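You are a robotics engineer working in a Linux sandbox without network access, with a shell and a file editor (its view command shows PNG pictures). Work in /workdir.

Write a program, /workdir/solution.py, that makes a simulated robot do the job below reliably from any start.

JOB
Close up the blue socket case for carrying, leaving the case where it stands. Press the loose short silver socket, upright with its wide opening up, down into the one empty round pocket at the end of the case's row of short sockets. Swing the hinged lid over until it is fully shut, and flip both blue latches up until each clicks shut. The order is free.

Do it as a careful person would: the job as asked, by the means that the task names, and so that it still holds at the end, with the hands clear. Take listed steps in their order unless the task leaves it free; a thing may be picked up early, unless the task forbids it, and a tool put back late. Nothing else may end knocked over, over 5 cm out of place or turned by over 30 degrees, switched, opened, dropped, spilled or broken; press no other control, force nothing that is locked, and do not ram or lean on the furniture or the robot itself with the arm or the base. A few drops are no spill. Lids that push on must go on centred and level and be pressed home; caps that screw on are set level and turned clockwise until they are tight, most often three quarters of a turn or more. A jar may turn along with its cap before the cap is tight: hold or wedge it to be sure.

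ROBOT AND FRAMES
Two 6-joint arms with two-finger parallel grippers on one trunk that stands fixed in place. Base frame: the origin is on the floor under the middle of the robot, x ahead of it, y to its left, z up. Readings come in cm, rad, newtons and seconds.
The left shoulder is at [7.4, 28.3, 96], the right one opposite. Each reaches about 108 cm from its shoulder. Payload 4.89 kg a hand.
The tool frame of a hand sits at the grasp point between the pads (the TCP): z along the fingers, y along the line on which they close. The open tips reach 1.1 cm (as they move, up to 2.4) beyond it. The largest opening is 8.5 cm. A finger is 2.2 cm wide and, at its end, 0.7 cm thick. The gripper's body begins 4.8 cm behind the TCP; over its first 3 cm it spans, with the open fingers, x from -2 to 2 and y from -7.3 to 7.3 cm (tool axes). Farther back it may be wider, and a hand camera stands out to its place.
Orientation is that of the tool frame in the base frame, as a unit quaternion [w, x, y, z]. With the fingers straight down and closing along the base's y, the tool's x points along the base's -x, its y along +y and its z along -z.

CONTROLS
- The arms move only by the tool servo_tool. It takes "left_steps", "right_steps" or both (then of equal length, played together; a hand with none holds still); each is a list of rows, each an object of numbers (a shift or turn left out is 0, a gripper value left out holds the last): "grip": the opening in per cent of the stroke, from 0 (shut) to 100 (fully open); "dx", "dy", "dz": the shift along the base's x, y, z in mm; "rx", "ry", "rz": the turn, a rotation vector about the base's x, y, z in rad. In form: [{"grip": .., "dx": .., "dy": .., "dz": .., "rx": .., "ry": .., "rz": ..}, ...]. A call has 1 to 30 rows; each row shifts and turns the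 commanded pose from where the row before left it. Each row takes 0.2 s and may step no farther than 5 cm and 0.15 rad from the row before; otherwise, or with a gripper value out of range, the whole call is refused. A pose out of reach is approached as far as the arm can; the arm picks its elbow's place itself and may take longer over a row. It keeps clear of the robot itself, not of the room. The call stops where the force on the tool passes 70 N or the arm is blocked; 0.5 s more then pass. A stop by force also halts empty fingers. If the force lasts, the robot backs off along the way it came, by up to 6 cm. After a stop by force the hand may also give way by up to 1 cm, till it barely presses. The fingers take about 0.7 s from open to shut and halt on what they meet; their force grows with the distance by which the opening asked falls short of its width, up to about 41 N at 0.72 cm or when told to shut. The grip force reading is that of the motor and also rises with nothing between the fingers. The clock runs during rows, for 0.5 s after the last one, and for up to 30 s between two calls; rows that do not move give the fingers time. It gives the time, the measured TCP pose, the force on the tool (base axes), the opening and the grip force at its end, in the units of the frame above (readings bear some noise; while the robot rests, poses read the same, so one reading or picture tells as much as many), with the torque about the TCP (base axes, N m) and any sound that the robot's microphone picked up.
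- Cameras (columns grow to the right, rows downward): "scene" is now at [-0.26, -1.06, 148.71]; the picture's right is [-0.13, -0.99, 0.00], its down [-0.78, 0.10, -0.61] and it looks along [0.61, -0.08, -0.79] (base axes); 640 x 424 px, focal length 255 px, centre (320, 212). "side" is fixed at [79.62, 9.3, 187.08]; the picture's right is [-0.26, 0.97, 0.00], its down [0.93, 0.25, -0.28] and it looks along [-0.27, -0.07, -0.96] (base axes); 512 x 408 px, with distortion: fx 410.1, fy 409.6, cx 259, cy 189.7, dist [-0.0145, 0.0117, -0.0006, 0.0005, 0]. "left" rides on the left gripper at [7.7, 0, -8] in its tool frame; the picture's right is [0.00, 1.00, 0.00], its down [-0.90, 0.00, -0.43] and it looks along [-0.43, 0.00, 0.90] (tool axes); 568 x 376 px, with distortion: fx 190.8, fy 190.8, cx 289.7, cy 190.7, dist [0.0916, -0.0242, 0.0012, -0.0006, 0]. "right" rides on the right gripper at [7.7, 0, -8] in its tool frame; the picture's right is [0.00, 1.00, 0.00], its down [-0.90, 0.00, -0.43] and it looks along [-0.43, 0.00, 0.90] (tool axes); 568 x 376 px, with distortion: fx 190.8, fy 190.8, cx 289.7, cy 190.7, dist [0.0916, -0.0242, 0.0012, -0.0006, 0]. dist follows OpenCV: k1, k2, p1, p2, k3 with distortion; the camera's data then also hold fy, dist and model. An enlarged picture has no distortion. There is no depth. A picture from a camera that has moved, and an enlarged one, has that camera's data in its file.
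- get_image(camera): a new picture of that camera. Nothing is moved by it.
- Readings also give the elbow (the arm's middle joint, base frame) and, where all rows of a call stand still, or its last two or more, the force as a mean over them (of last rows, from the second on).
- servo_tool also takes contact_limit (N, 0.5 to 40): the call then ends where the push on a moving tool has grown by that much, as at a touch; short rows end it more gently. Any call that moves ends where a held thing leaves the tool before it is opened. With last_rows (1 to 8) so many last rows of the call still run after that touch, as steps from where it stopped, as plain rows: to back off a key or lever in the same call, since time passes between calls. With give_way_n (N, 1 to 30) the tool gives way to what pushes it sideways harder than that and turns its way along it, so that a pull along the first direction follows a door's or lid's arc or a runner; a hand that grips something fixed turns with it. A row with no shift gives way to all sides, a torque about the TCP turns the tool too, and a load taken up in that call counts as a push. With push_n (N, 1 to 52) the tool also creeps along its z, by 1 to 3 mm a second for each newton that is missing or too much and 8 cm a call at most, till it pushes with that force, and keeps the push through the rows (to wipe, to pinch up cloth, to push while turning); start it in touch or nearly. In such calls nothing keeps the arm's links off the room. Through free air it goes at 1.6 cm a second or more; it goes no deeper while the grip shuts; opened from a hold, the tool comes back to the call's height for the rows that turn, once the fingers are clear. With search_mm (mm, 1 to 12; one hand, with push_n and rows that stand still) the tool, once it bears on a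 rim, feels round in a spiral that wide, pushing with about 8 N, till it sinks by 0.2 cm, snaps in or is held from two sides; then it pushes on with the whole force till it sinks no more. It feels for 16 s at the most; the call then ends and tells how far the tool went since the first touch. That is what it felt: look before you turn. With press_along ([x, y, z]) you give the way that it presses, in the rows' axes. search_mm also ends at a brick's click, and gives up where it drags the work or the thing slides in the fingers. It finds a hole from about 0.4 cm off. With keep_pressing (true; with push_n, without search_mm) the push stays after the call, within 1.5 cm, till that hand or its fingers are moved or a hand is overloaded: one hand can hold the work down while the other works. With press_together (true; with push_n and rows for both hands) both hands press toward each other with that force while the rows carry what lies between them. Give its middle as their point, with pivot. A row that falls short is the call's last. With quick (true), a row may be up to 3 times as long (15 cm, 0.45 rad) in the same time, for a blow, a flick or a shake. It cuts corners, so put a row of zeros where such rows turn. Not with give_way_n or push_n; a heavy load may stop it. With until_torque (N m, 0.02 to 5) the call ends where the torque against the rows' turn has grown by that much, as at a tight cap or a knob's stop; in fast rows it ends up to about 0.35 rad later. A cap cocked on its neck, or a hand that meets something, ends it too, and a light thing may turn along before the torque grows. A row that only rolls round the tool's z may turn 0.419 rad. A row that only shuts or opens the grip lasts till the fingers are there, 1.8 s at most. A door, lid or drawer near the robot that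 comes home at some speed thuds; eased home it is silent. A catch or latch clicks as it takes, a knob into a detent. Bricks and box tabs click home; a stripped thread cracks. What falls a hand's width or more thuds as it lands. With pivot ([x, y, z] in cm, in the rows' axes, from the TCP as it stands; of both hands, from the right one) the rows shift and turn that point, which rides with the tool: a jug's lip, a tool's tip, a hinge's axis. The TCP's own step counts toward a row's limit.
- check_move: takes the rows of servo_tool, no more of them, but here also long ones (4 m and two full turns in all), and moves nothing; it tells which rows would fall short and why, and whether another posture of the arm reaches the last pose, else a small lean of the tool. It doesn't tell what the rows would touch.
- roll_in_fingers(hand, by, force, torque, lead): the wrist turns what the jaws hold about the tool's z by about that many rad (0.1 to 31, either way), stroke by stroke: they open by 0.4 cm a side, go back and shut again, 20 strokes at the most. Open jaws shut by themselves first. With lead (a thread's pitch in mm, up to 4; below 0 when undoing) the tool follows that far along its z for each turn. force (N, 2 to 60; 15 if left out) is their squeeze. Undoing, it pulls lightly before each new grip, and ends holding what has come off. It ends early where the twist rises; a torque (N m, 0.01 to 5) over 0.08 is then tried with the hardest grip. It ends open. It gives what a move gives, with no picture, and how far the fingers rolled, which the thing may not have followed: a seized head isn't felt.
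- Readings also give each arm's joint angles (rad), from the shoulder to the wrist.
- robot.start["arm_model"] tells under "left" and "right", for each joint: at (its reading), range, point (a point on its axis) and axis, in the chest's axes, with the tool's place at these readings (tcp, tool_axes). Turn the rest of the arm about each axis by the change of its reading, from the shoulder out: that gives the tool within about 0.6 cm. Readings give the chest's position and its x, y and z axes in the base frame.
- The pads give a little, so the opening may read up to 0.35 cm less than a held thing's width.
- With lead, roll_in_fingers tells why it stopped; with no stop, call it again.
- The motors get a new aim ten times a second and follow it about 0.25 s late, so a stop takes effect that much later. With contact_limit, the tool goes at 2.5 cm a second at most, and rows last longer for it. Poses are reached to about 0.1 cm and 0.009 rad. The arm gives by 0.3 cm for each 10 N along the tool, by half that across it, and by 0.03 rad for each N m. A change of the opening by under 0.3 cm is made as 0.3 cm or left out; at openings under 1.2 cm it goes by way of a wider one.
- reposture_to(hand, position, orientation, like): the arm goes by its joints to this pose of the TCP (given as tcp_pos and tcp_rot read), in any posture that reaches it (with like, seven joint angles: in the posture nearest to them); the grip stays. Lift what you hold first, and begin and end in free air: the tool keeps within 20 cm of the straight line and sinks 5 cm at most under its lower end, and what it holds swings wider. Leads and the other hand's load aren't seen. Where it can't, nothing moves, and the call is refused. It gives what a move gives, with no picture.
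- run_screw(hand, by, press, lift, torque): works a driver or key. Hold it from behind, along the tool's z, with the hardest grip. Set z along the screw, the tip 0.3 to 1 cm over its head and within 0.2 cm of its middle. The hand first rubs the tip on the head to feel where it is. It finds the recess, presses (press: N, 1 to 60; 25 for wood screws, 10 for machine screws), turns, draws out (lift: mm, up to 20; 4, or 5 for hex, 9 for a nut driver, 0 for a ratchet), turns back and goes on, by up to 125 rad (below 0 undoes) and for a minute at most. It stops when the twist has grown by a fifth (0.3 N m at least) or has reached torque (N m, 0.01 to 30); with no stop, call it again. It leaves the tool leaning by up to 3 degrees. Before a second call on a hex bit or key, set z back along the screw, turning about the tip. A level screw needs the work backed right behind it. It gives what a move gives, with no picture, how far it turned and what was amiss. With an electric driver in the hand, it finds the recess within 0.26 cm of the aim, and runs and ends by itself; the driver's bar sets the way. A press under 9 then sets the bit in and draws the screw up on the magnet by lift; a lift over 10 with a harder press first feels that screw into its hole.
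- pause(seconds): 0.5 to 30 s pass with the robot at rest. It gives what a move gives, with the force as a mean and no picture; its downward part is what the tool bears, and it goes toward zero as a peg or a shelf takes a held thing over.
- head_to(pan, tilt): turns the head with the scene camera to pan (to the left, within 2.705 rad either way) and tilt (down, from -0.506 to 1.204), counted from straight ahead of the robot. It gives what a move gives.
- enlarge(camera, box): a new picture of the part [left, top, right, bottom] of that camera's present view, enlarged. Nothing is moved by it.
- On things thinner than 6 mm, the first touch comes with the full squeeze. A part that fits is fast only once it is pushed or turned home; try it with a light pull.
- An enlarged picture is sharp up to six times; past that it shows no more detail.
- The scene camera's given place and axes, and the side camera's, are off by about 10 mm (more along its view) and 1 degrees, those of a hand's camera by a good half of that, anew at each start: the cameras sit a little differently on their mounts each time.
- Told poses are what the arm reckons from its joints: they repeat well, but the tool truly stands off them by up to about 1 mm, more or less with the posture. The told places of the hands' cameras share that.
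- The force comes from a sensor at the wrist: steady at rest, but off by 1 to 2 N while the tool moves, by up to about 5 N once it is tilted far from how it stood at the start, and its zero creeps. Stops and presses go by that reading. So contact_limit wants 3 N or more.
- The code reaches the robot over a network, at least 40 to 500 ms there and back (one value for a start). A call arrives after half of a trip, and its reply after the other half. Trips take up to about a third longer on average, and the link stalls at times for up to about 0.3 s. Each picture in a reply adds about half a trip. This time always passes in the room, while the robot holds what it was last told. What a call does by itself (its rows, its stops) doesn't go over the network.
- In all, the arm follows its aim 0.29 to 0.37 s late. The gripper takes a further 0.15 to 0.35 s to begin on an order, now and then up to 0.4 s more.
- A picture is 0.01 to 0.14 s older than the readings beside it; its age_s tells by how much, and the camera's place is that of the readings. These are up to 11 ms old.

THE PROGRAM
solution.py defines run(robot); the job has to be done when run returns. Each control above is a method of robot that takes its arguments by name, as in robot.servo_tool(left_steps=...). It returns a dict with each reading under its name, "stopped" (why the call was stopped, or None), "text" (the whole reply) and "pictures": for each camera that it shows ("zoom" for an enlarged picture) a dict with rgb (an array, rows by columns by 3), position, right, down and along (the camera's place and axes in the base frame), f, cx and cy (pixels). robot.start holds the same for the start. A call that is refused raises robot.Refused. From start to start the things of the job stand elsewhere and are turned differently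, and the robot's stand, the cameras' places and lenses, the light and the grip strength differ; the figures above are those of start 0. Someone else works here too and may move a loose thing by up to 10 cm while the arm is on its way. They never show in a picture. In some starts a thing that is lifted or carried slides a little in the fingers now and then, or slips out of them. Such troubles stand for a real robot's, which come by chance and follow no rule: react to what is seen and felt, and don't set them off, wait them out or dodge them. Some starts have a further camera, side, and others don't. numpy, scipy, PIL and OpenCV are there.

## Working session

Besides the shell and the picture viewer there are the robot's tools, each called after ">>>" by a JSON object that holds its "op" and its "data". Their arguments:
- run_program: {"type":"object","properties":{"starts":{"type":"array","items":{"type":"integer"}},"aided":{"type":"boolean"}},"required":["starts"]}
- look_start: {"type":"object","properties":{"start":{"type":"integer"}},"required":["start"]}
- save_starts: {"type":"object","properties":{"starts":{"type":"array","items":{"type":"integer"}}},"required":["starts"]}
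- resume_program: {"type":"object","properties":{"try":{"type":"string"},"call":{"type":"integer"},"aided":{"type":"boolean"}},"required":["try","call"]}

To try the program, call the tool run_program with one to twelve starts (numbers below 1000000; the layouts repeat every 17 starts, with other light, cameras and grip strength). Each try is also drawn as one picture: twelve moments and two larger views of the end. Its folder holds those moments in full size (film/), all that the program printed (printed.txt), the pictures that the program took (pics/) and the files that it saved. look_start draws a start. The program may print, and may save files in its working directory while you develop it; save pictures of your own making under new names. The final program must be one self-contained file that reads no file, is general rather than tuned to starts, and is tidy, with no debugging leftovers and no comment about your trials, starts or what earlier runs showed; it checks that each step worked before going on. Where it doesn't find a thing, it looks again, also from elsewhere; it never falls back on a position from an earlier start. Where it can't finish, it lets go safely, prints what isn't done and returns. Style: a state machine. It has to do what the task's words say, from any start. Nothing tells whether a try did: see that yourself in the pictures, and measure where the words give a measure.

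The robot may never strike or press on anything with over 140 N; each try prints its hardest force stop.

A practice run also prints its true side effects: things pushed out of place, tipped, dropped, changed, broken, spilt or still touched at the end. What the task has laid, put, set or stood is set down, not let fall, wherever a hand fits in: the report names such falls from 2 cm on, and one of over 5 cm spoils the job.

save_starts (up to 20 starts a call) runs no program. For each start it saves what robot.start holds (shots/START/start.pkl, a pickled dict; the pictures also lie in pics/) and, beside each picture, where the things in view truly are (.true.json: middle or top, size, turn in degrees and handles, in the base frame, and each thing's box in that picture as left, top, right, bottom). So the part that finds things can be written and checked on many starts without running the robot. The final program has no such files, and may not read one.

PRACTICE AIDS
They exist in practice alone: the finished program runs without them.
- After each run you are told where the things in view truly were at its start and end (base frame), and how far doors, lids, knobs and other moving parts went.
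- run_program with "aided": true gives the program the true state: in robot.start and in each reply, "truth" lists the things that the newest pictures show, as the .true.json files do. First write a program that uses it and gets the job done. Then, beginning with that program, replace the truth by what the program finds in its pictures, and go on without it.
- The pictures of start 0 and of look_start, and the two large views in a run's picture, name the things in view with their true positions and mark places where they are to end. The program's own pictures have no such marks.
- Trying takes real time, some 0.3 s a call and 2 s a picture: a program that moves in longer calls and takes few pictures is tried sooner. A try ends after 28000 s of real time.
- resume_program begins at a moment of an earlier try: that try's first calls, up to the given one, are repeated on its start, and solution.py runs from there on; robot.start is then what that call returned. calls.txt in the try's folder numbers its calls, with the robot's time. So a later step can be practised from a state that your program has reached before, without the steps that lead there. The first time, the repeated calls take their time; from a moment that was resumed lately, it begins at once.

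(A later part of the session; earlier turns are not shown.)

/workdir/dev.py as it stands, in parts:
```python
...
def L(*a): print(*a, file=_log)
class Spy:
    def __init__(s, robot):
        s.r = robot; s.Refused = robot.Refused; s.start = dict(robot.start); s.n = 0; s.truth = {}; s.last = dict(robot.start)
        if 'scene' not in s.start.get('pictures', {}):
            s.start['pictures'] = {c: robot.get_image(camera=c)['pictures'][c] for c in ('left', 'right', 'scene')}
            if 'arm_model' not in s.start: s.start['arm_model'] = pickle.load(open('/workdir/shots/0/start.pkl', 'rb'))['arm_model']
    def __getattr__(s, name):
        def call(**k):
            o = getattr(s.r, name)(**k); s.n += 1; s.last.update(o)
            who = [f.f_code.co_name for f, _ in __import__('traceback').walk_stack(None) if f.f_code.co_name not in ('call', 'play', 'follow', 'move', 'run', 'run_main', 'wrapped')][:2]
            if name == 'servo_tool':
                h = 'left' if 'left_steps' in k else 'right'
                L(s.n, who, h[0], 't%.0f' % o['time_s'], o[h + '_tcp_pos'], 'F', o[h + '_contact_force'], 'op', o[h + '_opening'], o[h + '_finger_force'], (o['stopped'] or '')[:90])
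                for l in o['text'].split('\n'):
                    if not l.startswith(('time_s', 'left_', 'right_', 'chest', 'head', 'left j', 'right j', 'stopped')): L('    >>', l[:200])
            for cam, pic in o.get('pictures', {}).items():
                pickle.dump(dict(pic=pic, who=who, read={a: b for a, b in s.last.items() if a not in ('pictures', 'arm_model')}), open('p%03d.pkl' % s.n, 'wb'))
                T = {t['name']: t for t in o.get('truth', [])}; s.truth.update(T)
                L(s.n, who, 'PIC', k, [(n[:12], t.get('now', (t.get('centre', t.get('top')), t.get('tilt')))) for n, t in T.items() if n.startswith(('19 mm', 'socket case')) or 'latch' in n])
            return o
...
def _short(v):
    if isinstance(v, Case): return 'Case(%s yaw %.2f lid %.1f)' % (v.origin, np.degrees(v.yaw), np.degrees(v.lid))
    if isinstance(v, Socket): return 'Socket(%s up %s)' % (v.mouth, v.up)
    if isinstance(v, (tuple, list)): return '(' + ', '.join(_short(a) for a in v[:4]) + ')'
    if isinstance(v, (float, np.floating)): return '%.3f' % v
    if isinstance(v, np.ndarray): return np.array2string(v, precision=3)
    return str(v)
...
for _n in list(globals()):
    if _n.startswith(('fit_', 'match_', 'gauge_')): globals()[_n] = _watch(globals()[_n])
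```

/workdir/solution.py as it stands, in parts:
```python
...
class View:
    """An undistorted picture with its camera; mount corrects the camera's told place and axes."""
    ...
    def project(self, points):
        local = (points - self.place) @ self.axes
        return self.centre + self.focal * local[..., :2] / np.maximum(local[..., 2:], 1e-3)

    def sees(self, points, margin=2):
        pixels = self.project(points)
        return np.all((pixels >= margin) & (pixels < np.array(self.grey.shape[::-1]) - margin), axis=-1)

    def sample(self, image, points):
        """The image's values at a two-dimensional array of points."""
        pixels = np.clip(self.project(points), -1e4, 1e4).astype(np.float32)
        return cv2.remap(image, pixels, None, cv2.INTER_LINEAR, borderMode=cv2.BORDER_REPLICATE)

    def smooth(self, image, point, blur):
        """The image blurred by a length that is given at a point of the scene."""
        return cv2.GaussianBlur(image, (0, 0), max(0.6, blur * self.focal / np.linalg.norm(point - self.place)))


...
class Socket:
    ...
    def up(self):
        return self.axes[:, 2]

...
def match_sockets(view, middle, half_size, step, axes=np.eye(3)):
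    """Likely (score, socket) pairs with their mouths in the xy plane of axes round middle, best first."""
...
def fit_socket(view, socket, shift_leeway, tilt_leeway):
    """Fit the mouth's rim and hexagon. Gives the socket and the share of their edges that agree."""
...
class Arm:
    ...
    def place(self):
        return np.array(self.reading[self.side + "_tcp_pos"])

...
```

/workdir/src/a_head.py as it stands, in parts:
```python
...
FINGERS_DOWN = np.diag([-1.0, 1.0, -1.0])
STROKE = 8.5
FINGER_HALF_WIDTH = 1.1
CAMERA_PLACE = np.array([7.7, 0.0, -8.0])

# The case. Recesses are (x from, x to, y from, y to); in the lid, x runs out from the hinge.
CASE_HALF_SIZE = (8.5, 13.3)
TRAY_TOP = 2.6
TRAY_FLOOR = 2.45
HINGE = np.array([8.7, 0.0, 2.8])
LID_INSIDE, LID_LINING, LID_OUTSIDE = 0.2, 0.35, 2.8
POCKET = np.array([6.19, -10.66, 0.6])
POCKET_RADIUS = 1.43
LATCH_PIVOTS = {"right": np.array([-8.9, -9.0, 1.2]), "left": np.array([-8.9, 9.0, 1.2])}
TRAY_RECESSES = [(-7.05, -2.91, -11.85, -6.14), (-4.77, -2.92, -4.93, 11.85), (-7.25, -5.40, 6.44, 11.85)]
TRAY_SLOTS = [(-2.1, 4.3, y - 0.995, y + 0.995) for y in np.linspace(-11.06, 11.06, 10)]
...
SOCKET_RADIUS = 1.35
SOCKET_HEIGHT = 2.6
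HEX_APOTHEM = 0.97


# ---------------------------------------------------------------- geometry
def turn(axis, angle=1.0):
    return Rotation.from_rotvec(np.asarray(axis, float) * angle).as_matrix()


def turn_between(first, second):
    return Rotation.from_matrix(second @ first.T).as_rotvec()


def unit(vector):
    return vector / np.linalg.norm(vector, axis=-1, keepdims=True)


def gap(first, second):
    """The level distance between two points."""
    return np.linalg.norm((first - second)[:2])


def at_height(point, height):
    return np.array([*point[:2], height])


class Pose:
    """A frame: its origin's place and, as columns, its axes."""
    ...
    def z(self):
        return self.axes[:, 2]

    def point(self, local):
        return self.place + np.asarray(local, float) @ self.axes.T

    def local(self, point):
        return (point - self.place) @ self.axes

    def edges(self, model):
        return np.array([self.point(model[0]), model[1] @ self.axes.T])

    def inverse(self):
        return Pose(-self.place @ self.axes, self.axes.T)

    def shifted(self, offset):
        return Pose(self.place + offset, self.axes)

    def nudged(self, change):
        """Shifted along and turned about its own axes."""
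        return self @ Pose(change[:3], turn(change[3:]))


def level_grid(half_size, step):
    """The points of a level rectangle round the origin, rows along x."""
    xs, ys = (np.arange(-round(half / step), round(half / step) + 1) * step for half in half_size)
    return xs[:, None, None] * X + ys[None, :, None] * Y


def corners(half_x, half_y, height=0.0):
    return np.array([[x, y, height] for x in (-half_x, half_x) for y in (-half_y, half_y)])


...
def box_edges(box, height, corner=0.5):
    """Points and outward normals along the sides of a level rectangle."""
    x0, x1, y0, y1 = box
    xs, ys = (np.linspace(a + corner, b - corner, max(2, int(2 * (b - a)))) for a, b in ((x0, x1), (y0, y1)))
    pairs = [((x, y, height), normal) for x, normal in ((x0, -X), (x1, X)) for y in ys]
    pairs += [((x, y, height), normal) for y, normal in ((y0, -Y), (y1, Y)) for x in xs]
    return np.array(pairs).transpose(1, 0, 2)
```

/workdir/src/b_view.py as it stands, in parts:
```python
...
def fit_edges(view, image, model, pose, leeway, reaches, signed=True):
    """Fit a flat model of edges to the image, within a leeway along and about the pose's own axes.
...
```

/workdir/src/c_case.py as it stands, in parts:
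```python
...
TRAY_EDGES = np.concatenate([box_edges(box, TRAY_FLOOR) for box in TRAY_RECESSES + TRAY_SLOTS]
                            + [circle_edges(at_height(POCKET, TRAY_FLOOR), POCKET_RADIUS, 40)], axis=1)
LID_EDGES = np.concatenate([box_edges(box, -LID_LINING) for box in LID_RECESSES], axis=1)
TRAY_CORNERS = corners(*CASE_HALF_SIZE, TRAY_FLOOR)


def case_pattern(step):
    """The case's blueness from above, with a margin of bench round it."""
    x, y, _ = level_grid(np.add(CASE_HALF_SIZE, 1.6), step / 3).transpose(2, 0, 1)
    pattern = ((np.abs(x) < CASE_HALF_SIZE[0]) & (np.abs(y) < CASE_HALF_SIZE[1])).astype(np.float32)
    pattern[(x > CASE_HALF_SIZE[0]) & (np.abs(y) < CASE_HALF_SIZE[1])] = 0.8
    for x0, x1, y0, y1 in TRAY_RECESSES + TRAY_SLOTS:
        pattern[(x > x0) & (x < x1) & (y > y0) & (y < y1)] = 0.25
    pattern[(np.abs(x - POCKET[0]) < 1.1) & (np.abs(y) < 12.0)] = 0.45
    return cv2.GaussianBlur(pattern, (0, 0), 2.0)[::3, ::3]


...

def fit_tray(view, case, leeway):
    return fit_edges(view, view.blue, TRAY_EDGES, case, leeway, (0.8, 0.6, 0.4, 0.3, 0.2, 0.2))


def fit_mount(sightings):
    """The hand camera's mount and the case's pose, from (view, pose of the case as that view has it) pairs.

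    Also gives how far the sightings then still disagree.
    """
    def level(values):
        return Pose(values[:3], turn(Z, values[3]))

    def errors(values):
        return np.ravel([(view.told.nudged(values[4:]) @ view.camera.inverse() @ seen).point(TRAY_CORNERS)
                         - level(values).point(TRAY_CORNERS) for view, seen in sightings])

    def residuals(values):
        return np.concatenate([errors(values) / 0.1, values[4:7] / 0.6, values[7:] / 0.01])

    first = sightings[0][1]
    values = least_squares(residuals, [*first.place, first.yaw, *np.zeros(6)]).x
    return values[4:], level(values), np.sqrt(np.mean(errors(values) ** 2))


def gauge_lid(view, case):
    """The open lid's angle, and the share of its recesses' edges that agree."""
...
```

View /workdir/pics/m1.png

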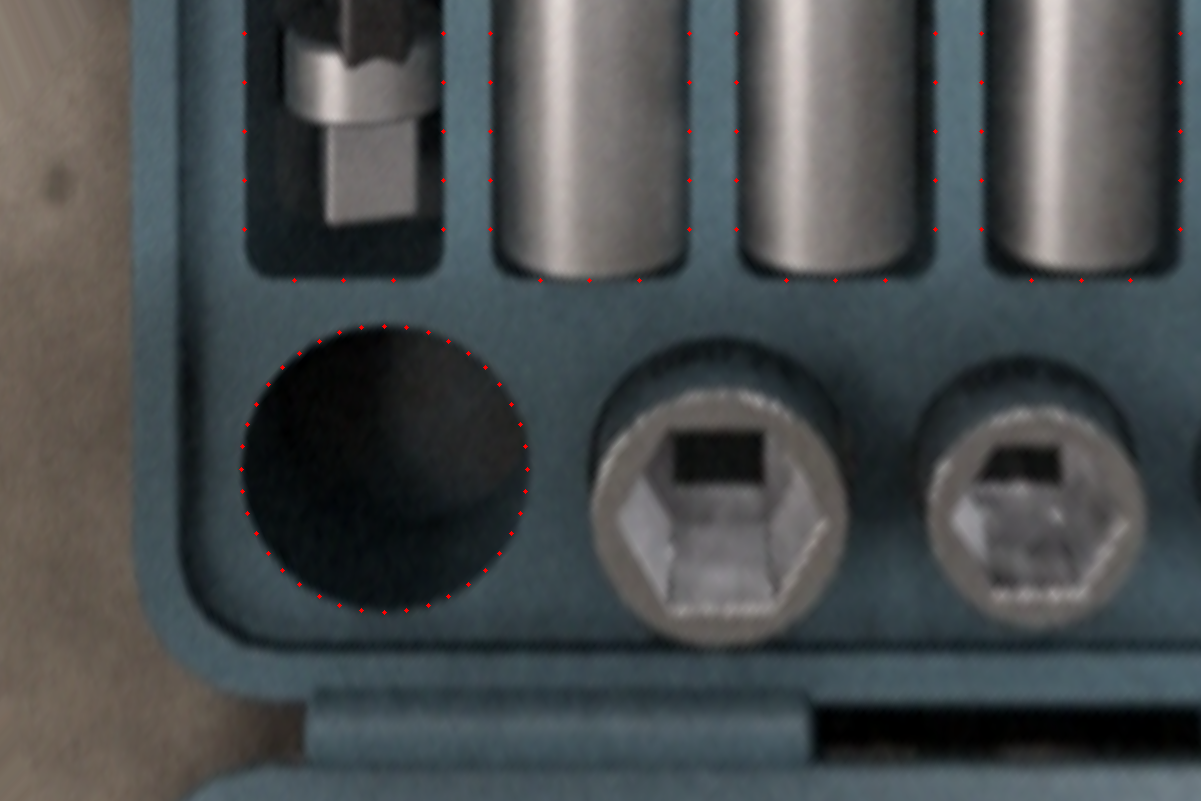

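```bash
cd /workdir && python3 - <<'E'
p='src/a_head.py'; s=open(p).read()
s=s.replace('HINGE = np.array([8.7, 0.0, 2.8])','HINGE = np.array([8.65, 0.0, 2.8])')
s=s.replace('LID_INSIDE, LID_LINING, LID_OUTSIDE = 0.2, 0.35, 2.8','LID_INSIDE, LID_LINING, LID_OUTSIDE = 0.2, 0.35, 2.8\nSHUT_HEIGHT = HINGE[2] + LID_OUTSIDE')
s=s.replace('[-8.9, -9.0, 1.2]','[-8.95, -9.0, 1.2]').replace('[-8.9, 9.0, 1.2]','[-8.95, 9.0, 1.2]')
s=s.replace('TRAY_TOP = 2.6\n','').replace('CAMERA_PLACE = np.array([7.7, 0.0, -8.0])\n','')
s=s.replace('HEX_APOTHEM = 0.97\n','HEX_APOTHEM = 0.97\nSEATED = POCKET + SOCKET_HEIGHT * Z\n')
open(p,'w').write(s)
p='src/c_case.py'; s=open(p).read()
s=s.replace('values[4:7] / 0.6, values[7:] / 0.01','values[4:] / [0.6, 0.6, 1.5, 0.01, 0.01, 0.01]')
s=s.replace('''TRAY_CORNERS =''','''SHUT_EDGES = box_edges(np.outer(CASE_HALF_SIZE, (-1, 1)).ravel(), SHUT_HEIGHT - 0.2, corner=1.5) * [[[1]], [[-1]]]
TRAY_CORNERS =''')
i=s.index('def case_pattern'); j=s.index('def fit_tray')
s=s[:i]+'''def case_pattern(step, shut):
    """The case's blueness from above, with a margin of bench round it."""
    x, y, _ = level_grid(np.add(CASE_HALF_SIZE, 1.6), step / 3).transpose(2, 0, 1)
    pattern = ((np.abs(x) < CASE_HALF_SIZE[0]) & (np.abs(y) < CASE_HALF_SIZE[1])).astype(np.float32)
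    if not shut:
        pattern[(x > CASE_HALF_SIZE[0]) & (np.abs(y) < CASE_HALF_SIZE[1])] = 0.8
        for x0, x1, y0, y1 in TRAY_RECESSES + TRAY_SLOTS:
            pattern[(x > x0) & (x < x1) & (y > y0) & (y < y1)] = 0.25
        pattern[(np.abs(x - POCKET[0]) < 1.1) & (np.abs(y) < 12.0)] = 0.45
    return cv2.GaussianBlur(pattern, (0, 0), 2.0)[::3, ::3]


def match_case(view, guess, reach, rises, yaws, step, shut=False):
    """The case's pose and score where its pattern fits best: within reach of a guess, risen and turned from it."""
    pattern = case_pattern(step, shut)
    image = view.smooth(view.blue, guess.place, 0.5 * step)
    top = Z * (SHUT_HEIGHT if shut else TRAY_FLOOR)
    grid = level_grid(np.add(CASE_HALF_SIZE, reach + 2), step) + top
    rows, columns = np.array(pattern.shape) // 2
    best = (guess, -1.0)
    for rise, yaw in product(rises, yaws):
        trial = guess @ Pose(rise * Z, turn(Z, yaw))
        points = trial.point(grid)
        scores = cv2.matchTemplate(view.sample(image, points), pattern, cv2.TM_CCOEFF_NORMED)
        middles = points[rows:rows + scores.shape[0], columns:columns + scores.shape[1]]
        scores[~view.sees(middles, 20)] = -1
        at = np.unravel_index(np.argmax(scores), scores.shape)
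        if scores[at] > best[1]:
            best = (Pose(middles[at] - top, trial.axes), float(scores[at]))
    return best


'''+s[j:]
s=s.replace('''def fit_mount(''','''def fit_pocket(view, case):
    """The case's pose from a close view of the pocket and the recesses round it."""
    pivot = Pose(at_height(POCKET, TRAY_FLOOR))
    model = pivot.inverse().edges(TRAY_EDGES)
    fitted, support = fit_edges(view, view.blue, model, case @ pivot, (0.3, 0.3, 0.1, 0, 0, 0.005), (0.35, 0.2, 0.12))
    return fitted @ pivot.inverse(), support


def fit_shut_case(view, case):
    return fit_edges(view, view.blue, SHUT_EDGES, case, (1, 1, 0, 0, 0, 0.05), (0.8, 0.6, 0.6))


def fit_mount(''')
s+='''

def gauge_latch(view, case, pivot):
    """How much of a latch is seen standing out from the shut case's front: 0 for none, 1 for an open one."""
    def blueness(middle, half_size):
        return np.median(view.sample(view.blue, case.point(middle + level_grid(half_size, 0.1))))

    beside = np.mean([blueness(pivot + [-1.8, side, 1.0], (0.4, 0.5)) for side in (-3.0, 3.0)])
    lid = blueness(np.array([0, 0, SHUT_HEIGHT]), (2, 6))
    return (blueness(pivot + [-1.5, 0, 1.0], (0.25, 0.6)) - beside) / max(lid - beside, 1.0)
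'''
open(p,'w').write(s)
E
cat > src/e_arm.py <<'E'


# ---------------------------------------------------------------- the arms

def tool_axes(yaw=0.0, pitch=0.0):
    """Fingers down, then pitched to point ahead, then turned about the vertical."""
    return turn(Z, yaw) @ turn(Y, -pitch) @ FINGERS_DOWN


def tip_reach(opening):
    """How far the fingertips, which swing on links, stand beyond the TCP."""
    return np.sqrt(5.715 ** 2 - max(opening / 2 - 0.5, 0) ** 2) - 3.335


def tips_at(point, axes, opening):
    """The tool's pose that has the middle of the fingertips' ends at a point."""
    return Pose(point - tip_reach(opening) * axes[:, 2], axes)


class Arm:
    """One arm with its hand camera. A move gives False where it was stopped."""

    def __init__(self, robot, side):
        self.robot, self.side, self.reading = robot, side, robot.start
        self.shoulder = np.add(robot.start["chest position"], robot.start["arm_model"][side]["point"][0])
        self.lens = View(robot.start["pictures"][side])
        self.lens_pose = self.pose.inverse() @ self.lens.told
        self.mount = np.zeros(6)
        self.clicks = 0

    @property
    def pose(self):
        rotation = Rotation.from_quat(np.roll(self.reading[self.side + "_tcp_rot"], -1))
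        return Pose(self.reading[self.side + "_tcp_pos"], rotation.as_matrix())

    @property
    def opening(self):
        return self.reading[self.side + "_opening"]

    @property
    def tips(self):
        return self.pose.point(tip_reach(self.opening) * Z)

    def play(self, rows, **options):
        for first in range(0, len(rows), 30):
            self.reading = self.robot.servo_tool(**{self.side + "_steps": rows[first:first + 30]}, **options)
            self.clicks += sum(line.count("click") for line in self.reading["text"].splitlines() if "heard" in line)
            if self.reading["stopped"]:
                return False
        return True

    def move(self, *poses, opening=None, pace=4.0, **options):
        """Go through poses in straight lines, at most pace cm a row."""
        grip = {} if opening is None else {"grip": 100 * opening / STROKE}
        rows = []
        for last, pose in zip((self.pose, *poses), poses):
            shift, swing = pose.place - last.place, turn_between(last.axes, pose.axes)
            count = int(np.ceil(max(np.linalg.norm(shift) / pace, np.linalg.norm(swing) / 0.12)))
            step = np.concatenate([10 * shift, swing]) / max(count, 1)
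            rows += [dict(zip(("dx", "dy", "dz", "rx", "ry", "rz"), step.tolist()), **grip)] * count
        return self.play(rows or [grip], **options)

    def travel(self, pose, ceiling, **options):
        """Go to a pose, crossing over no lower than the ceiling."""
        start, end = (each.shifted(Z * max(ceiling - each.place[2], 0)) for each in (self.pose, pose))
        return self.move(start, end, pose, **options)

    def grip(self, opening):
        return self.play([{"grip": 100 * opening / STROKE}])

    def reaching_axes(self, *points, least_pitch=0.0):
        """Fingers down, leaning away from the shoulder as much as it takes to reach all the points."""
        away = max(points, key=lambda point: gap(point, self.shoulder)) - self.shoulder
        pitch = max(np.arcsin(np.clip((gap(away, 0) - 86) / 22, 0, 0.6)), least_pitch)
        return tool_axes(np.arctan2(away[1], away[0]) if pitch else 0.0, pitch)

    def viewpoint(self, target, distance, axes):
        """The pose from which the camera has the target in clear view ahead of the fingers."""
        return Pose(target - axes @ (distance * unit(np.array([-0.14, 0, 1])) + self.lens_pose.place), axes)

    def look(self, points):
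        """An enlarged view round the points."""
        self.lens.camera = (self.pose @ self.lens_pose).nudged(self.mount)
        pixels = np.clip(self.lens.project(points), 0, self.lens.size)
        half = self.lens.size / 2 * max(*np.ptp(pixels, axis=0) / self.lens.size, 1 / 6)
        middle = np.clip((pixels.min(axis=0) + pixels.max(axis=0)) / 2, half, self.lens.size - half)
        box = np.concatenate([middle - half, middle + half]).round().astype(int).tolist()
        return View(self.robot.enlarge(camera=self.side, box=box)["pictures"]["zoom"], self.mount)
E
cat > src/f_job.py <<'E'


# ---------------------------------------------------------------- the job

CASE_VIEWS = [(0.2, 0.3, 27), (0.3, 0.75, 27), (0.8, 0.3, 22), (1.4, 0.5, 27)]  # yaw, pitch, distance
SEARCH_PLACES = [(15, -33), (15, -52), (32, -30), (0, -28), (32, -50), (0, -55)]  # in the case frame
PICK_OPENING = 5.2
GRASP_DEPTH = 1.1
CARRY_HEIGHT = 1.5


class State(Enum):
    FIND_CASE = auto()
    FIND_SOCKET = auto()
    PICK_SOCKET = auto()
    PLACE_SOCKET = auto()
    PRESS_SOCKET = auto()
    SHUT_LID = auto()
    INSPECT = auto()
    CLOSE_LATCHES = auto()
    DONE = auto()
    GIVE_UP = auto()


VISIT_LIMITS = {State.FIND_CASE: 5, State.FIND_SOCKET: 14, State.PICK_SOCKET: 10, State.PLACE_SOCKET: 8,
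                State.PRESS_SOCKET: 5, State.SHUT_LID: 4, State.INSPECT: 8, State.CLOSE_LATCHES: 3}


class Job:
    """Each state is the method of its name; it checks its own work and gives the next state."""

    def __init__(self, robot):
        self.robot = robot
        self.left, self.right = Arm(robot, "left"), Arm(robot, "right")
        self.case = None
        self.socket = None
        self.held = None
        self.false_sockets = []
        self.seated = self.shut = False
        self.open_latches = list(LATCH_PIVOTS)

    def run(self):
        state, visits = State.FIND_CASE, Counter()
        while state not in (State.DONE, State.GIVE_UP):
            visits[state] += 1
            try:
                state = getattr(self, state.name.lower())() if visits[state] <= VISIT_LIMITS[state] else State.GIVE_UP
            except self.robot.Refused as refusal:
                print("A move was refused:", refusal)
                state = State.GIVE_UP
        self.withdraw()
        self.report()

    # ------------------------------------------------------------ shared moves

    @property
    def bench(self):
        return self.case.place[2]

    @property
    def ceiling(self):
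        """A height at which the hand clears the open lid."""
        return self.bench + 17 if self.case else 110

    def park(self, arm):
        arm.travel(Pose(arm.shoulder + [34, 0, 22], FINGERS_DOWN), self.ceiling)

    def view_case(self, yaw, pitch, distance, margin):
        pose = self.right.viewpoint(self.case.point([1, 0, TRAY_FLOOR]), distance, tool_axes(self.case.yaw + yaw, pitch))
        self.right.travel(pose, self.ceiling)
        return self.right.look(self.case.point(corners(*np.add(CASE_HALF_SIZE, margin), TRAY_FLOOR)))

    def withdraw(self):
        if self.held:
            self.set_socket_down()
        self.park(self.left)
        self.park(self.right)

    def report(self):
        undone = ([] if self.seated else ["seating the socket"]) + ([] if self.shut else ["shutting the lid"])
        undone += [f"closing the {side} latch" for side in self.open_latches]
        print("Not done: " + ", ".join(undone) + "." if undone else "The socket is seated and the case is latched.")

    # ------------------------------------------------------------ the case

    def find_case(self):
        """Spot the case with the head, then measure it and the hand camera's mount from several sides."""
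        self.park(self.left)
        self.park(self.right)
        for pan in (0.0, 0.6, -0.6):
            self.robot.head_to(pan=pan, tilt=0.8)
            view = View(self.robot.get_image(camera="scene")["pictures"]["scene"])
            ahead = Pose(turn(Z, pan) @ [75, 0, 80])
            rough, score = match_case(view, ahead, 40, np.arange(-14, 15, 4), np.radians(np.arange(-40, 41, 8)), 0.6)
            if score > 0.55 and self.measure_case(rough):
                return State.SHUT_LID if self.seated else State.FIND_SOCKET
        return State.FIND_CASE

    def measure_case(self, rough):
        self.case, sightings = rough, []
        for aspect in CASE_VIEWS:
            view = self.view_case(*aspect, margin=1 if sightings else 4)
            guess, _ = match_case(view, self.case, 6, np.arange(-6, 7), np.radians(np.arange(-8, 9, 2)), 0.25)
            seen, support = fit_tray(view, guess, (1, 1, 1, 0.03, 0.03, 0.03))
            if support < 0.75:
                return False
            sightings.append((view, seen))
            self.right.mount, self.case, spread = fit_mount(sightings)
        return spread < 0.1

    def find_tray_again(self, view):
        guess, _ = match_case(view, self.case, 11, [0], np.radians(np.arange(-30, 31, 2)), 0.25)
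        case, support = fit_tray(view, guess, (1, 1, 0, 0, 0, 0.05))
        if support > 0.7:
            self.case = case
        return support > 0.7

    def case_clearance(self, point):
        """The level distance of a point from the tray and the open lid."""
        x, y, _ = self.case.local(point)
        outside = np.abs([x - HINGE[0], y]) - [HINGE[0] + CASE_HALF_SIZE[0], CASE_HALF_SIZE[1]]
        return np.linalg.norm(np.maximum(outside, 0))

    # ------------------------------------------------------------ the socket

    def find_socket(self):
        places = [self.case.point([x, y, SOCKET_HEIGHT]) for x, y in SEARCH_PLACES]
        if self.socket:
            places.insert(0, at_height(self.socket.place, self.bench + SOCKET_HEIGHT))
        for middle in places:
            axes = self.right.reaching_axes(middle + 6 * X, least_pitch=0.1)
            self.right.travel(self.right.viewpoint(middle, 30, axes), self.ceiling, opening=STROKE)
            view = self.right.look(middle + corners(13, 16) @ axes.T * [1, 1, 0])
            for socket, score in match_sockets(view, Pose(middle), 22, 0.1):
                known = any(gap(socket.place, place) < 1 for place in self.false_sockets)
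                if score > 0.45 and self.case_clearance(socket.place) > 0.8 and not known:
                    self.socket = socket
                    return State.PICK_SOCKET
        return State.FIND_SOCKET

    def grasp_axes(self):
        """The way to take the socket that reaches the pocket too and keeps the open fingers off the case."""
        axes = self.right.reaching_axes(self.socket.place, self.case.point(POCKET))
        choices = [axes @ turn(Z, -roll) for roll in (0, np.pi / 4, np.pi / 2)]

        def room(choice):
            fingers = corners(FINGER_HALF_WIDTH, PICK_OPENING / 2 + 1.2) @ choice.T
            return min(1.0, *(self.case_clearance(self.socket.place + corner) for corner in fingers))

        return max(choices, key=room)

    def see_socket(self, reach):
        """Look for the standing socket where it is thought to be, and update that. Gives how far off it was."""
        view = self.right.look(self.socket.place + corners(reach + 1, reach + 1))
        for guess, _ in match_sockets(view, Pose(self.socket.place), reach, 0.06)[:1]:
            socket, support = fit_socket(view, guess, depth=0, tilt=0)
            if support > 0.6:
                offset, self.socket = gap(socket.place, self.socket.place), socket
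                return offset
        return np.inf

    def grasp_pose(self, axes):
        corner_drop = FINGER_HALF_WIDTH * abs(axes[2, 0])
        return tips_at(self.socket.place - (GRASP_DEPTH - 0.7 * corner_drop) * Z, axes, 2 * SOCKET_RADIUS)

    def pick_socket(self):
        arm, axes = self.right, self.grasp_axes()
        arm.travel(self.grasp_pose(axes).shifted(-6 * axes[:, 2]), self.ceiling, opening=PICK_OPENING)
        offset = self.see_socket(4)
        if offset == np.inf:
            self.false_sockets.append(self.socket.place)
            return State.FIND_SOCKET
        if offset > 1.5:
            return State.PICK_SOCKET
        grasp = self.grasp_pose(axes)
        arm.move(grasp.shifted(-2.5 * grasp.z))
        if not arm.move(grasp, contact_limit=6) or self.see_socket(2) > 0.5:
            return State.PICK_SOCKET
        arm.move(self.grasp_pose(axes))
        arm.grip(0)
        if not self.holds_socket() or self.see_socket(2) > 1:
            arm.grip(PICK_OPENING)
            return State.PICK_SOCKET
        self.held = arm.pose.inverse() @ self.socket
        return State.PLACE_SOCKET

    def holds_socket(self):
        return abs(self.right.opening - 2 * SOCKET_RADIUS) < 0.4

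    def holding_pose(self, foot):
        """The tool's pose that has the held socket upright with its foot at a point."""
        socket = self.right.pose @ self.held
        upright = turn(np.cross(socket.z, Z)) @ socket.axes
        return Pose(foot + SOCKET_HEIGHT * Z, upright) @ self.held.inverse()

    def socket_lost(self):
        self.socket, self.held = self.right.pose @ self.held, None
        return State.FIND_SOCKET

    def set_socket_down(self):
        arm, foot = self.right, self.case.point([POCKET[0], -CASE_HALF_SIZE[1] - 8, 0])
        arm.travel(self.holding_pose(foot + CARRY_HEIGHT * Z), self.bench + 8)
        arm.move(self.holding_pose(foot - Z), contact_limit=4)
        arm.grip(PICK_OPENING)
        return self.socket_lost()

    def place_socket(self):
        """Carry the socket to the pocket, line the two up in one picture and let it in."""
        arm = self.right
        over = at_height(POCKET, HINGE[2] + 0.5)
        beside = np.array([POCKET[0], -CASE_HALF_SIZE[1] - SOCKET_RADIUS - 2.5, CARRY_HEIGHT])
        start = self.case.local((arm.pose @ self.held).place)
        way = [at_height(start, CARRY_HEIGHT), beside, at_height(beside, over[2]), over]
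        arm.move(*(self.holding_pose(self.case.point(foot)) for foot in way), pace=1.5)
        for _ in range(5):
            if not self.holds_socket():
                return self.socket_lost()
            view = arm.look(self.case.point(over + corners(4.5, 4.5) - X))
            socket, socket_support = fit_socket(view, arm.pose @ self.held, depth=0.3, tilt=0.1)
            case, case_support = fit_pocket(view, self.case)
            if socket_support < 0.6 or case_support < 0.4:
                return self.set_socket_down()
            self.held, self.case = arm.pose.inverse() @ socket, case
            if gap(socket.point(-SOCKET_HEIGHT * Z), case.point(over)) < 0.15 and socket.z[2] > np.cos(0.05):
                break
            arm.move(self.holding_pose(case.point(over)))
        lowest_tip = arm.tips[2] - FINGER_HALF_WIDTH * abs(arm.pose.axes[2, 0])
        sink = lowest_tip - self.case.point(SEATED)[2] - 0.1
        foot = at_height(self.case.point(POCKET), (arm.pose @ self.held).place[2] - SOCKET_HEIGHT - sink)
        arm.move(self.holding_pose(foot), pace=0.3, contact_limit=4)
        arm.grip(2 * SOCKET_RADIUS + 0.9)
        self.socket_lost()
        return State.PRESS_SOCKET

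    def press_socket(self):
        """Press on the socket's rim with the fingertips, then check its height and see that it stands in the pocket."""
        arm, seated = self.right, self.case.point(SEATED)
        axes = arm.reaching_axes(seated)
        arm.move(arm.pose.shifted(3 * Z))
        arm.move(tips_at(seated + 2.5 * Z, axes, 1.3), opening=1.3)
        arm.move(tips_at(seated - 0.6 * Z, axes, 1.3), pace=0.25, contact_limit=12)
        height = arm.tips[2] - FINGER_HALF_WIDTH * abs(axes[2, 0]) - seated[2]
        arm.move(tips_at(seated + 5 * Z, axes, 1.3))
        arm.grip(PICK_OPENING)
        self.socket = Pose(seated)
        self.seated = self.see_socket(2) < 0.3 and abs(height) < 0.4
        return State.SHUT_LID if self.seated else State.FIND_SOCKET

    # ------------------------------------------------------------ the lid

    def fork_pose(self, angle, opening, side, depth):
        """The open fingers astride the lid's right edge, depth cm in; the outer (side 1) or inner (-1) one touches."""
        degrees = np.degrees(angle)
        outward, normal = turn(Y, angle) @ -X, turn(Y, angle) @ Z
        along = unit(np.array([np.interp(degrees, [60, 110], [0, 0.1]), 1,
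                               -np.interp(degrees, [10, 60, 110], [1, 0.5, 0.45])]))
        across = unit(normal - (normal @ along) * along)
        edge = HINGE - CASE_HALF_SIZE[1] * Y + 12.5 * outward + (LID_OUTSIDE + 0.2 if side > 0 else LID_INSIDE) * normal
        axes = np.array([np.cross(along, across), -across, along]).T
        return self.case @ tips_at(edge + depth * along - side * opening / 2 * across, axes, opening)

    def shut_lid(self):
        """Lift the lid by its edge, catch it as it tips over, and let it down on one finger."""
        arm = self.right
        view = self.view_case(*CASE_VIEWS[-1], margin=6)
        if not self.find_tray_again(view):
            return State.INSPECT
        angle, support = gauge_lid(view, self.case)
        if support < 0.5:
            return State.SHUT_LID
        astride = self.fork_pose(angle + 0.06, 5.5, 1, 2.5)
        aside = astride.shifted(self.case.axes @ [0, -5, 0])
        arm.move(aside.shifted(self.case.axes @ [-4, -1, 8]), aside, opening=5.5)
        if not arm.move(astride, contact_limit=5):
            arm.move(aside)
            return State.SHUT_LID
        arm.move(*(self.fork_pose(a, 5.5, 1, 2.5) for a in np.linspace(angle + 0.04, np.radians(104), 14)))
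        arm.grip(3.7)
        arm.move(*(self.fork_pose(a, 3.7, -1, 2.2) for a in np.radians(np.linspace(95, 65, 10))))
        arm.grip(7)
        arm.move(*(self.fork_pose(np.radians(a), 7, -1, np.interp(a, [7, 50], [1.1, 2.2])) for a in np.linspace(55, 7, 16)))
        seam = self.fork_pose(0, 7, -1, 0)
        arm.move(seam.shifted(self.case.axes @ [0, 0.8, 0.5]))
        arm.move(*(seam.shifted(self.case.axes @ [0, d, d - 0.32]) for d in np.linspace(0.75, -0.3, 28)))
        arm.move(seam.shifted(self.case.axes @ [0, -8, 4]))
        return State.INSPECT

    def inspect(self):
        """See from above whether the lid is down and which latches stand out."""
        view = self.view_case(0.0, 0.25, 32, margin=5)
        guess, _ = match_case(view, self.case, 11, [0], np.radians(np.arange(-30, 31, 2)), 0.25, shut=True)
        case, support = fit_shut_case(view, guess)
        self.shut = support > 0.7
        if not self.shut:
            return State.SHUT_LID if self.find_tray_again(view) else State.FIND_CASE
        if np.abs(case.point(TRAY_CORNERS) - self.case.point(TRAY_CORNERS)).max() > 0.5:
            self.case = case
        self.open_latches = [side for side, pivot in LATCH_PIVOTS.items()
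                             if side in self.open_latches or gauge_latch(view, self.case, pivot) > 0.4]
        return State.CLOSE_LATCHES if self.open_latches else State.DONE

    # ------------------------------------------------------------ the latches

    def close_latches(self):
        """Hold the lid down with the right hand while the left flips the latches up."""
        arm, top = self.right, self.case.point([2, -3, SHUT_HEIGHT])
        axes = tool_axes(self.case.yaw + 0.8, 0.35)
        arm.travel(tips_at(top + 2.5 * Z, axes, 0), self.ceiling, opening=0)
        arm.move(tips_at(top - 0.5 * Z, axes, 0), pace=0.25, contact_limit=4)
        arm.play([{}] * 3, push_n=12, press_along=[0, 0, -1], keep_pressing=True)
        self.shut = abs(arm.tips[2] - FINGER_HALF_WIDTH * abs(axes[2, 0]) - top[2]) < 0.4
        if self.shut:
            self.open_latches = [side for side in self.open_latches if not self.flip_latch(LATCH_PIVOTS[side])]
            self.park(self.left)
        arm.move(arm.pose.shifted(5 * Z))
        arm.grip(STROKE)
        return State.INSPECT

    def flip_latch(self, pivot):
        """Swing a latch up with the upper edge of the shut fingertips and push it until it clicks."""
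        arm, axes = self.left, tool_axes(0, np.radians(50))

        def touching(degrees, radius, ahead=0.0, above=0.0):
            edge = pivot + radius * turn(Y, -np.radians(degrees)) @ Z + [ahead, 0, above]
            return self.case @ tips_at(edge + FINGER_HALF_WIDTH * axes[:, 0], axes, 0)

        clicks = arm.clicks
        arm.travel(touching(130, 3.3, ahead=-4), self.bench + 6, opening=0)
        if arm.move(touching(130, 3.3), *(touching(a, 2.5) for a in range(110, 29, -10)), contact_limit=8):
            for ahead in np.arange(0.3, 1.6, 0.2):
                if arm.clicks > clicks or not arm.move(touching(30, 2.5, ahead), contact_limit=10):
                    break
        arm.move(arm.pose.shifted(self.case.axes @ [-4, 0, 0]))
        return arm.clicks > clicks


def run(robot):
    Job(robot).run()
E
cat >> dev.py <<'E'
for _s in State:
    if hasattr(Job, _s.name.lower()):
        def _st(f):
            def wrapped(self):
                L('##', f.__name__); return f(self)
            return wrapped
        setattr(Job, _s.name.lower(), _st(getattr(Job, _s.name.lower())))
def run(robot):
    spy = Spy(robot); job = Job(spy)
    if 'dev_main' in globals(): return dev_main(job, spy)
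    job.run(); robot.head_to(pan=2.0, tilt=-0.4); robot.get_image(camera='scene'); robot.get_image(camera='right')
E
sed -i "s/('call', 'play', 'follow', 'move', 'run', 'run_main', 'wrapped')\]\[:2\]/('call', 'play', 'travel', 'move', 'run', 'look', 'wrapped')][:1]/" dev.py
cat src/*.py dev.py > solution.py; python3 -m pyflakes solution.py 2>&1 | head; python3 -c "import runpy;runpy.run_path('solution.py')"
```

```text
python3.13: No module named pyflakes
```

>>> {"op": "run_program", "data": {"starts": [0], "aided": true}}

```text
start 0: the program crashed; ended at 5 s after 4 calls; force stops 0; side effects: none; picture: runs/014_start0/film.png
truly, at the start (base frame, cm): 19 mm socket middle [73.7, -32.2, 79.3], turned -90.0 degrees; 19 mm socket pocket top [70.6, 2.4, 78.6], turned -47.0 degrees; socket case lid middle [81.3, 13.2, 84.0], turned to 147.7 degrees (shut 0.0, open 181.0); left case latch middle [53.4, 22.0, 79.4], turned to 80.8 degrees (shut 0.0, open 85.0); right case latch middle [53.5, 4.0, 79.4], turned to 80.8 degrees (shut 0.0, open 85.0)
truly, at the end (base frame, cm): 19 mm socket middle [73.7, -32.2, 79.3], turned -90.0 degrees; 19 mm socket pocket top [70.6, 2.4, 78.6], turned -47.0 degrees; socket case lid middle [81.3, 13.2, 84.0], turned to 147.7 degrees (shut 0.0, open 181.0); left case latch middle [53.4, 22.0, 79.4], turned to 80.8 degrees (shut 0.0, open 85.0); right case latch middle [53.5, 4.0, 79.4], turned to 80.8 degrees (shut 0.0, open 85.0)
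truly, parts that move: socket case lid turns from 0 (shut) to 181 (open) degrees: 147.7 at the start, 147.7 to 147.7 on the way, 147.7 at the end; left case latch turns from 0 (shut) to 85 (open) degrees: 80.8 at the start, 80.8 to 80.8 on the way, 80.8 at the end; right case latch turns from 0 (shut) to 85 (open) degrees: 80.8 at the start, 80.8 to 80.8 on the way, 80.8 at the end
Traceback (most recent call last):
  File "solution.py", line 830, in run
    job.run(); robot.head_to(pan=2.0, tilt=-0.4); robot.get_image(camera='scene'); robot.get_image(camera='right')
    ~~~~~~~^^
  File "solution.py", line 487, in run
    state = getattr(self, state.name.lower())() if visits[state] <= VISIT_LIMITS[state] else State.GIVE_UP
            ~~~~~~~~~~~~~~~~~~~~~~~~~~~~~~~~~^^
  File "solution.py", line 824, in wrapped
    L('##', f.__name__); return f(self)
                                ~^^^^^^
  File "solution.py", line 534, in find_case
    rough, score = match_case(view, ahead, 40, np.arange(-14, 15, 4), np.radians(np.arange(-40, 41, 8)), 0.6)
                   ~~~~~~~~~~^^^^^^^^^^^^^^^^^^^^^^^^^^^^^^^^^^^^^^^^^^^^^^^^^^^^^^^^^^^^^^^^^^^^^^^^^^^^^^^^
  File "solution.py", line 816, in wrapped
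    t = _time.process_time(); v = f(*a, **k); L('   =', f.__name__, _short(v), '%.1fs' % (_time.process_time() - t)); return v
                                                                    ~~~~~~^^^
  File "solution.py", line 808, in _short
    if isinstance(v, Case): return 'Case(%s yaw %.2f lid %.1f)' % (v.origin, np.degrees(v.yaw), np.degrees(v.lid))
                     ^^^^
NameError: name 'Case' is not defined. Did you mean: 'False'?
```

```bash
cd /workdir && python3 - <<'E'
p='dev.py'; s=open(p).read()
i=s.index("    if isinstance(v, Case)"); j=s.index("    if isinstance(v, (tuple")
s=s[:i]+"    if isinstance(v, Pose): return 'P(%s yaw %.1f up %s)' % (v.place, np.degrees(v.yaw), v.z[:2])\n"+s[j:]
s=s.replace("if _n.startswith(('fit_', 'match_', 'gauge_')):","if _n.startswith(('fit_', 'match_', 'gauge_')) and _n != 'fit_edges':")
s=s.replace("for a in v[:4])","for a in v[:3])")
s=s.replace("L(s.n, who, 'PIC', k, [(n[:12], t.get('now', (t.get('centre', t.get('top')), t.get('tilt')))) for n, t in T.items() if n.startswith(('19 mm', 'socket case')) or 'latch' in n])",
"L(s.n, who, 'PIC', [t.get('now', (t.get('centre'), t.get('tilt'))) for n, t in sorted(T.items()) if n in ('19 mm socket', 'socket case', 'socket case lid') or 'latch' in n])")
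s=s.replace("][:1]","][0]")
open(p,'w').write(s)
E
cat src/*.py dev.py > solution.py
```

```text
(no output)
```

>>> {"op": "run_program", "data": {"starts": [0], "aided": true}}

```text
start 0: the program ran to its end; ended at 96 s after 85 calls; force stops 0; side effects: none; picture: runs/015_start0/film.png
truly, at the start (base frame, cm): 19 mm socket middle [73.7, -32.2, 79.3], turned -90.0 degrees; 19 mm socket pocket top [70.6, 2.4, 78.6], turned -47.0 degrees; socket case lid middle [81.3, 13.2, 84.0], turned to 147.7 degrees (shut 0.0, open 181.0); left case latch middle [53.4, 22.0, 79.4], turned to 80.8 degrees (shut 0.0, open 85.0); right case latch middle [53.5, 4.0, 79.4], turned to 80.8 degrees (shut 0.0, open 85.0)
truly, at the end (base frame, cm): 19 mm socket middle [73.7, -32.6, 79.3], turned -91.0 degrees; 19 mm socket pocket top [70.6, 2.4, 78.6], turned -47.0 degrees; socket case lid middle [81.3, 13.2, 84.0], turned to 147.7 degrees (shut 0.0, open 181.0); left case latch middle [53.4, 22.0, 79.4], turned to 80.8 degrees (shut 0.0, open 85.0); right case latch middle [53.5, 4.0, 79.4], turned to 80.8 degrees (shut 0.0, open 85.0)
truly, parts that move: socket case lid turns from 0 (shut) to 181 (open) degrees: 147.7 at the start, 147.7 to 147.7 on the way, 147.7 at the end; left case latch turns from 0 (shut) to 85 (open) degrees: 80.8 at the start, 80.8 to 80.8 on the way, 80.8 at the end; right case latch turns from 0 (shut) to 85 (open) degrees: 80.8 at the start, 80.8 to 80.8 on the way, 80.8 at the end; fourth gear turns from 0 (shut) to 360 (open) degrees: 0.5 at the start, 0.5 to 0.5 on the way, 0.5 at the end; synchro sleeve slides from -5 (shut) to 5 (open) mm: 0.1 at the start, 0.1 to 0.1 on the way, 0.1 at the end;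 third gear turns from 0 (shut) to 360 (open) degrees: 0.3 at the start, 0.3 to 0.3 on the way, 0.3 at the end
Not done: seating the socket, shutting the lid, closing the right latch, closing the left latch.
```

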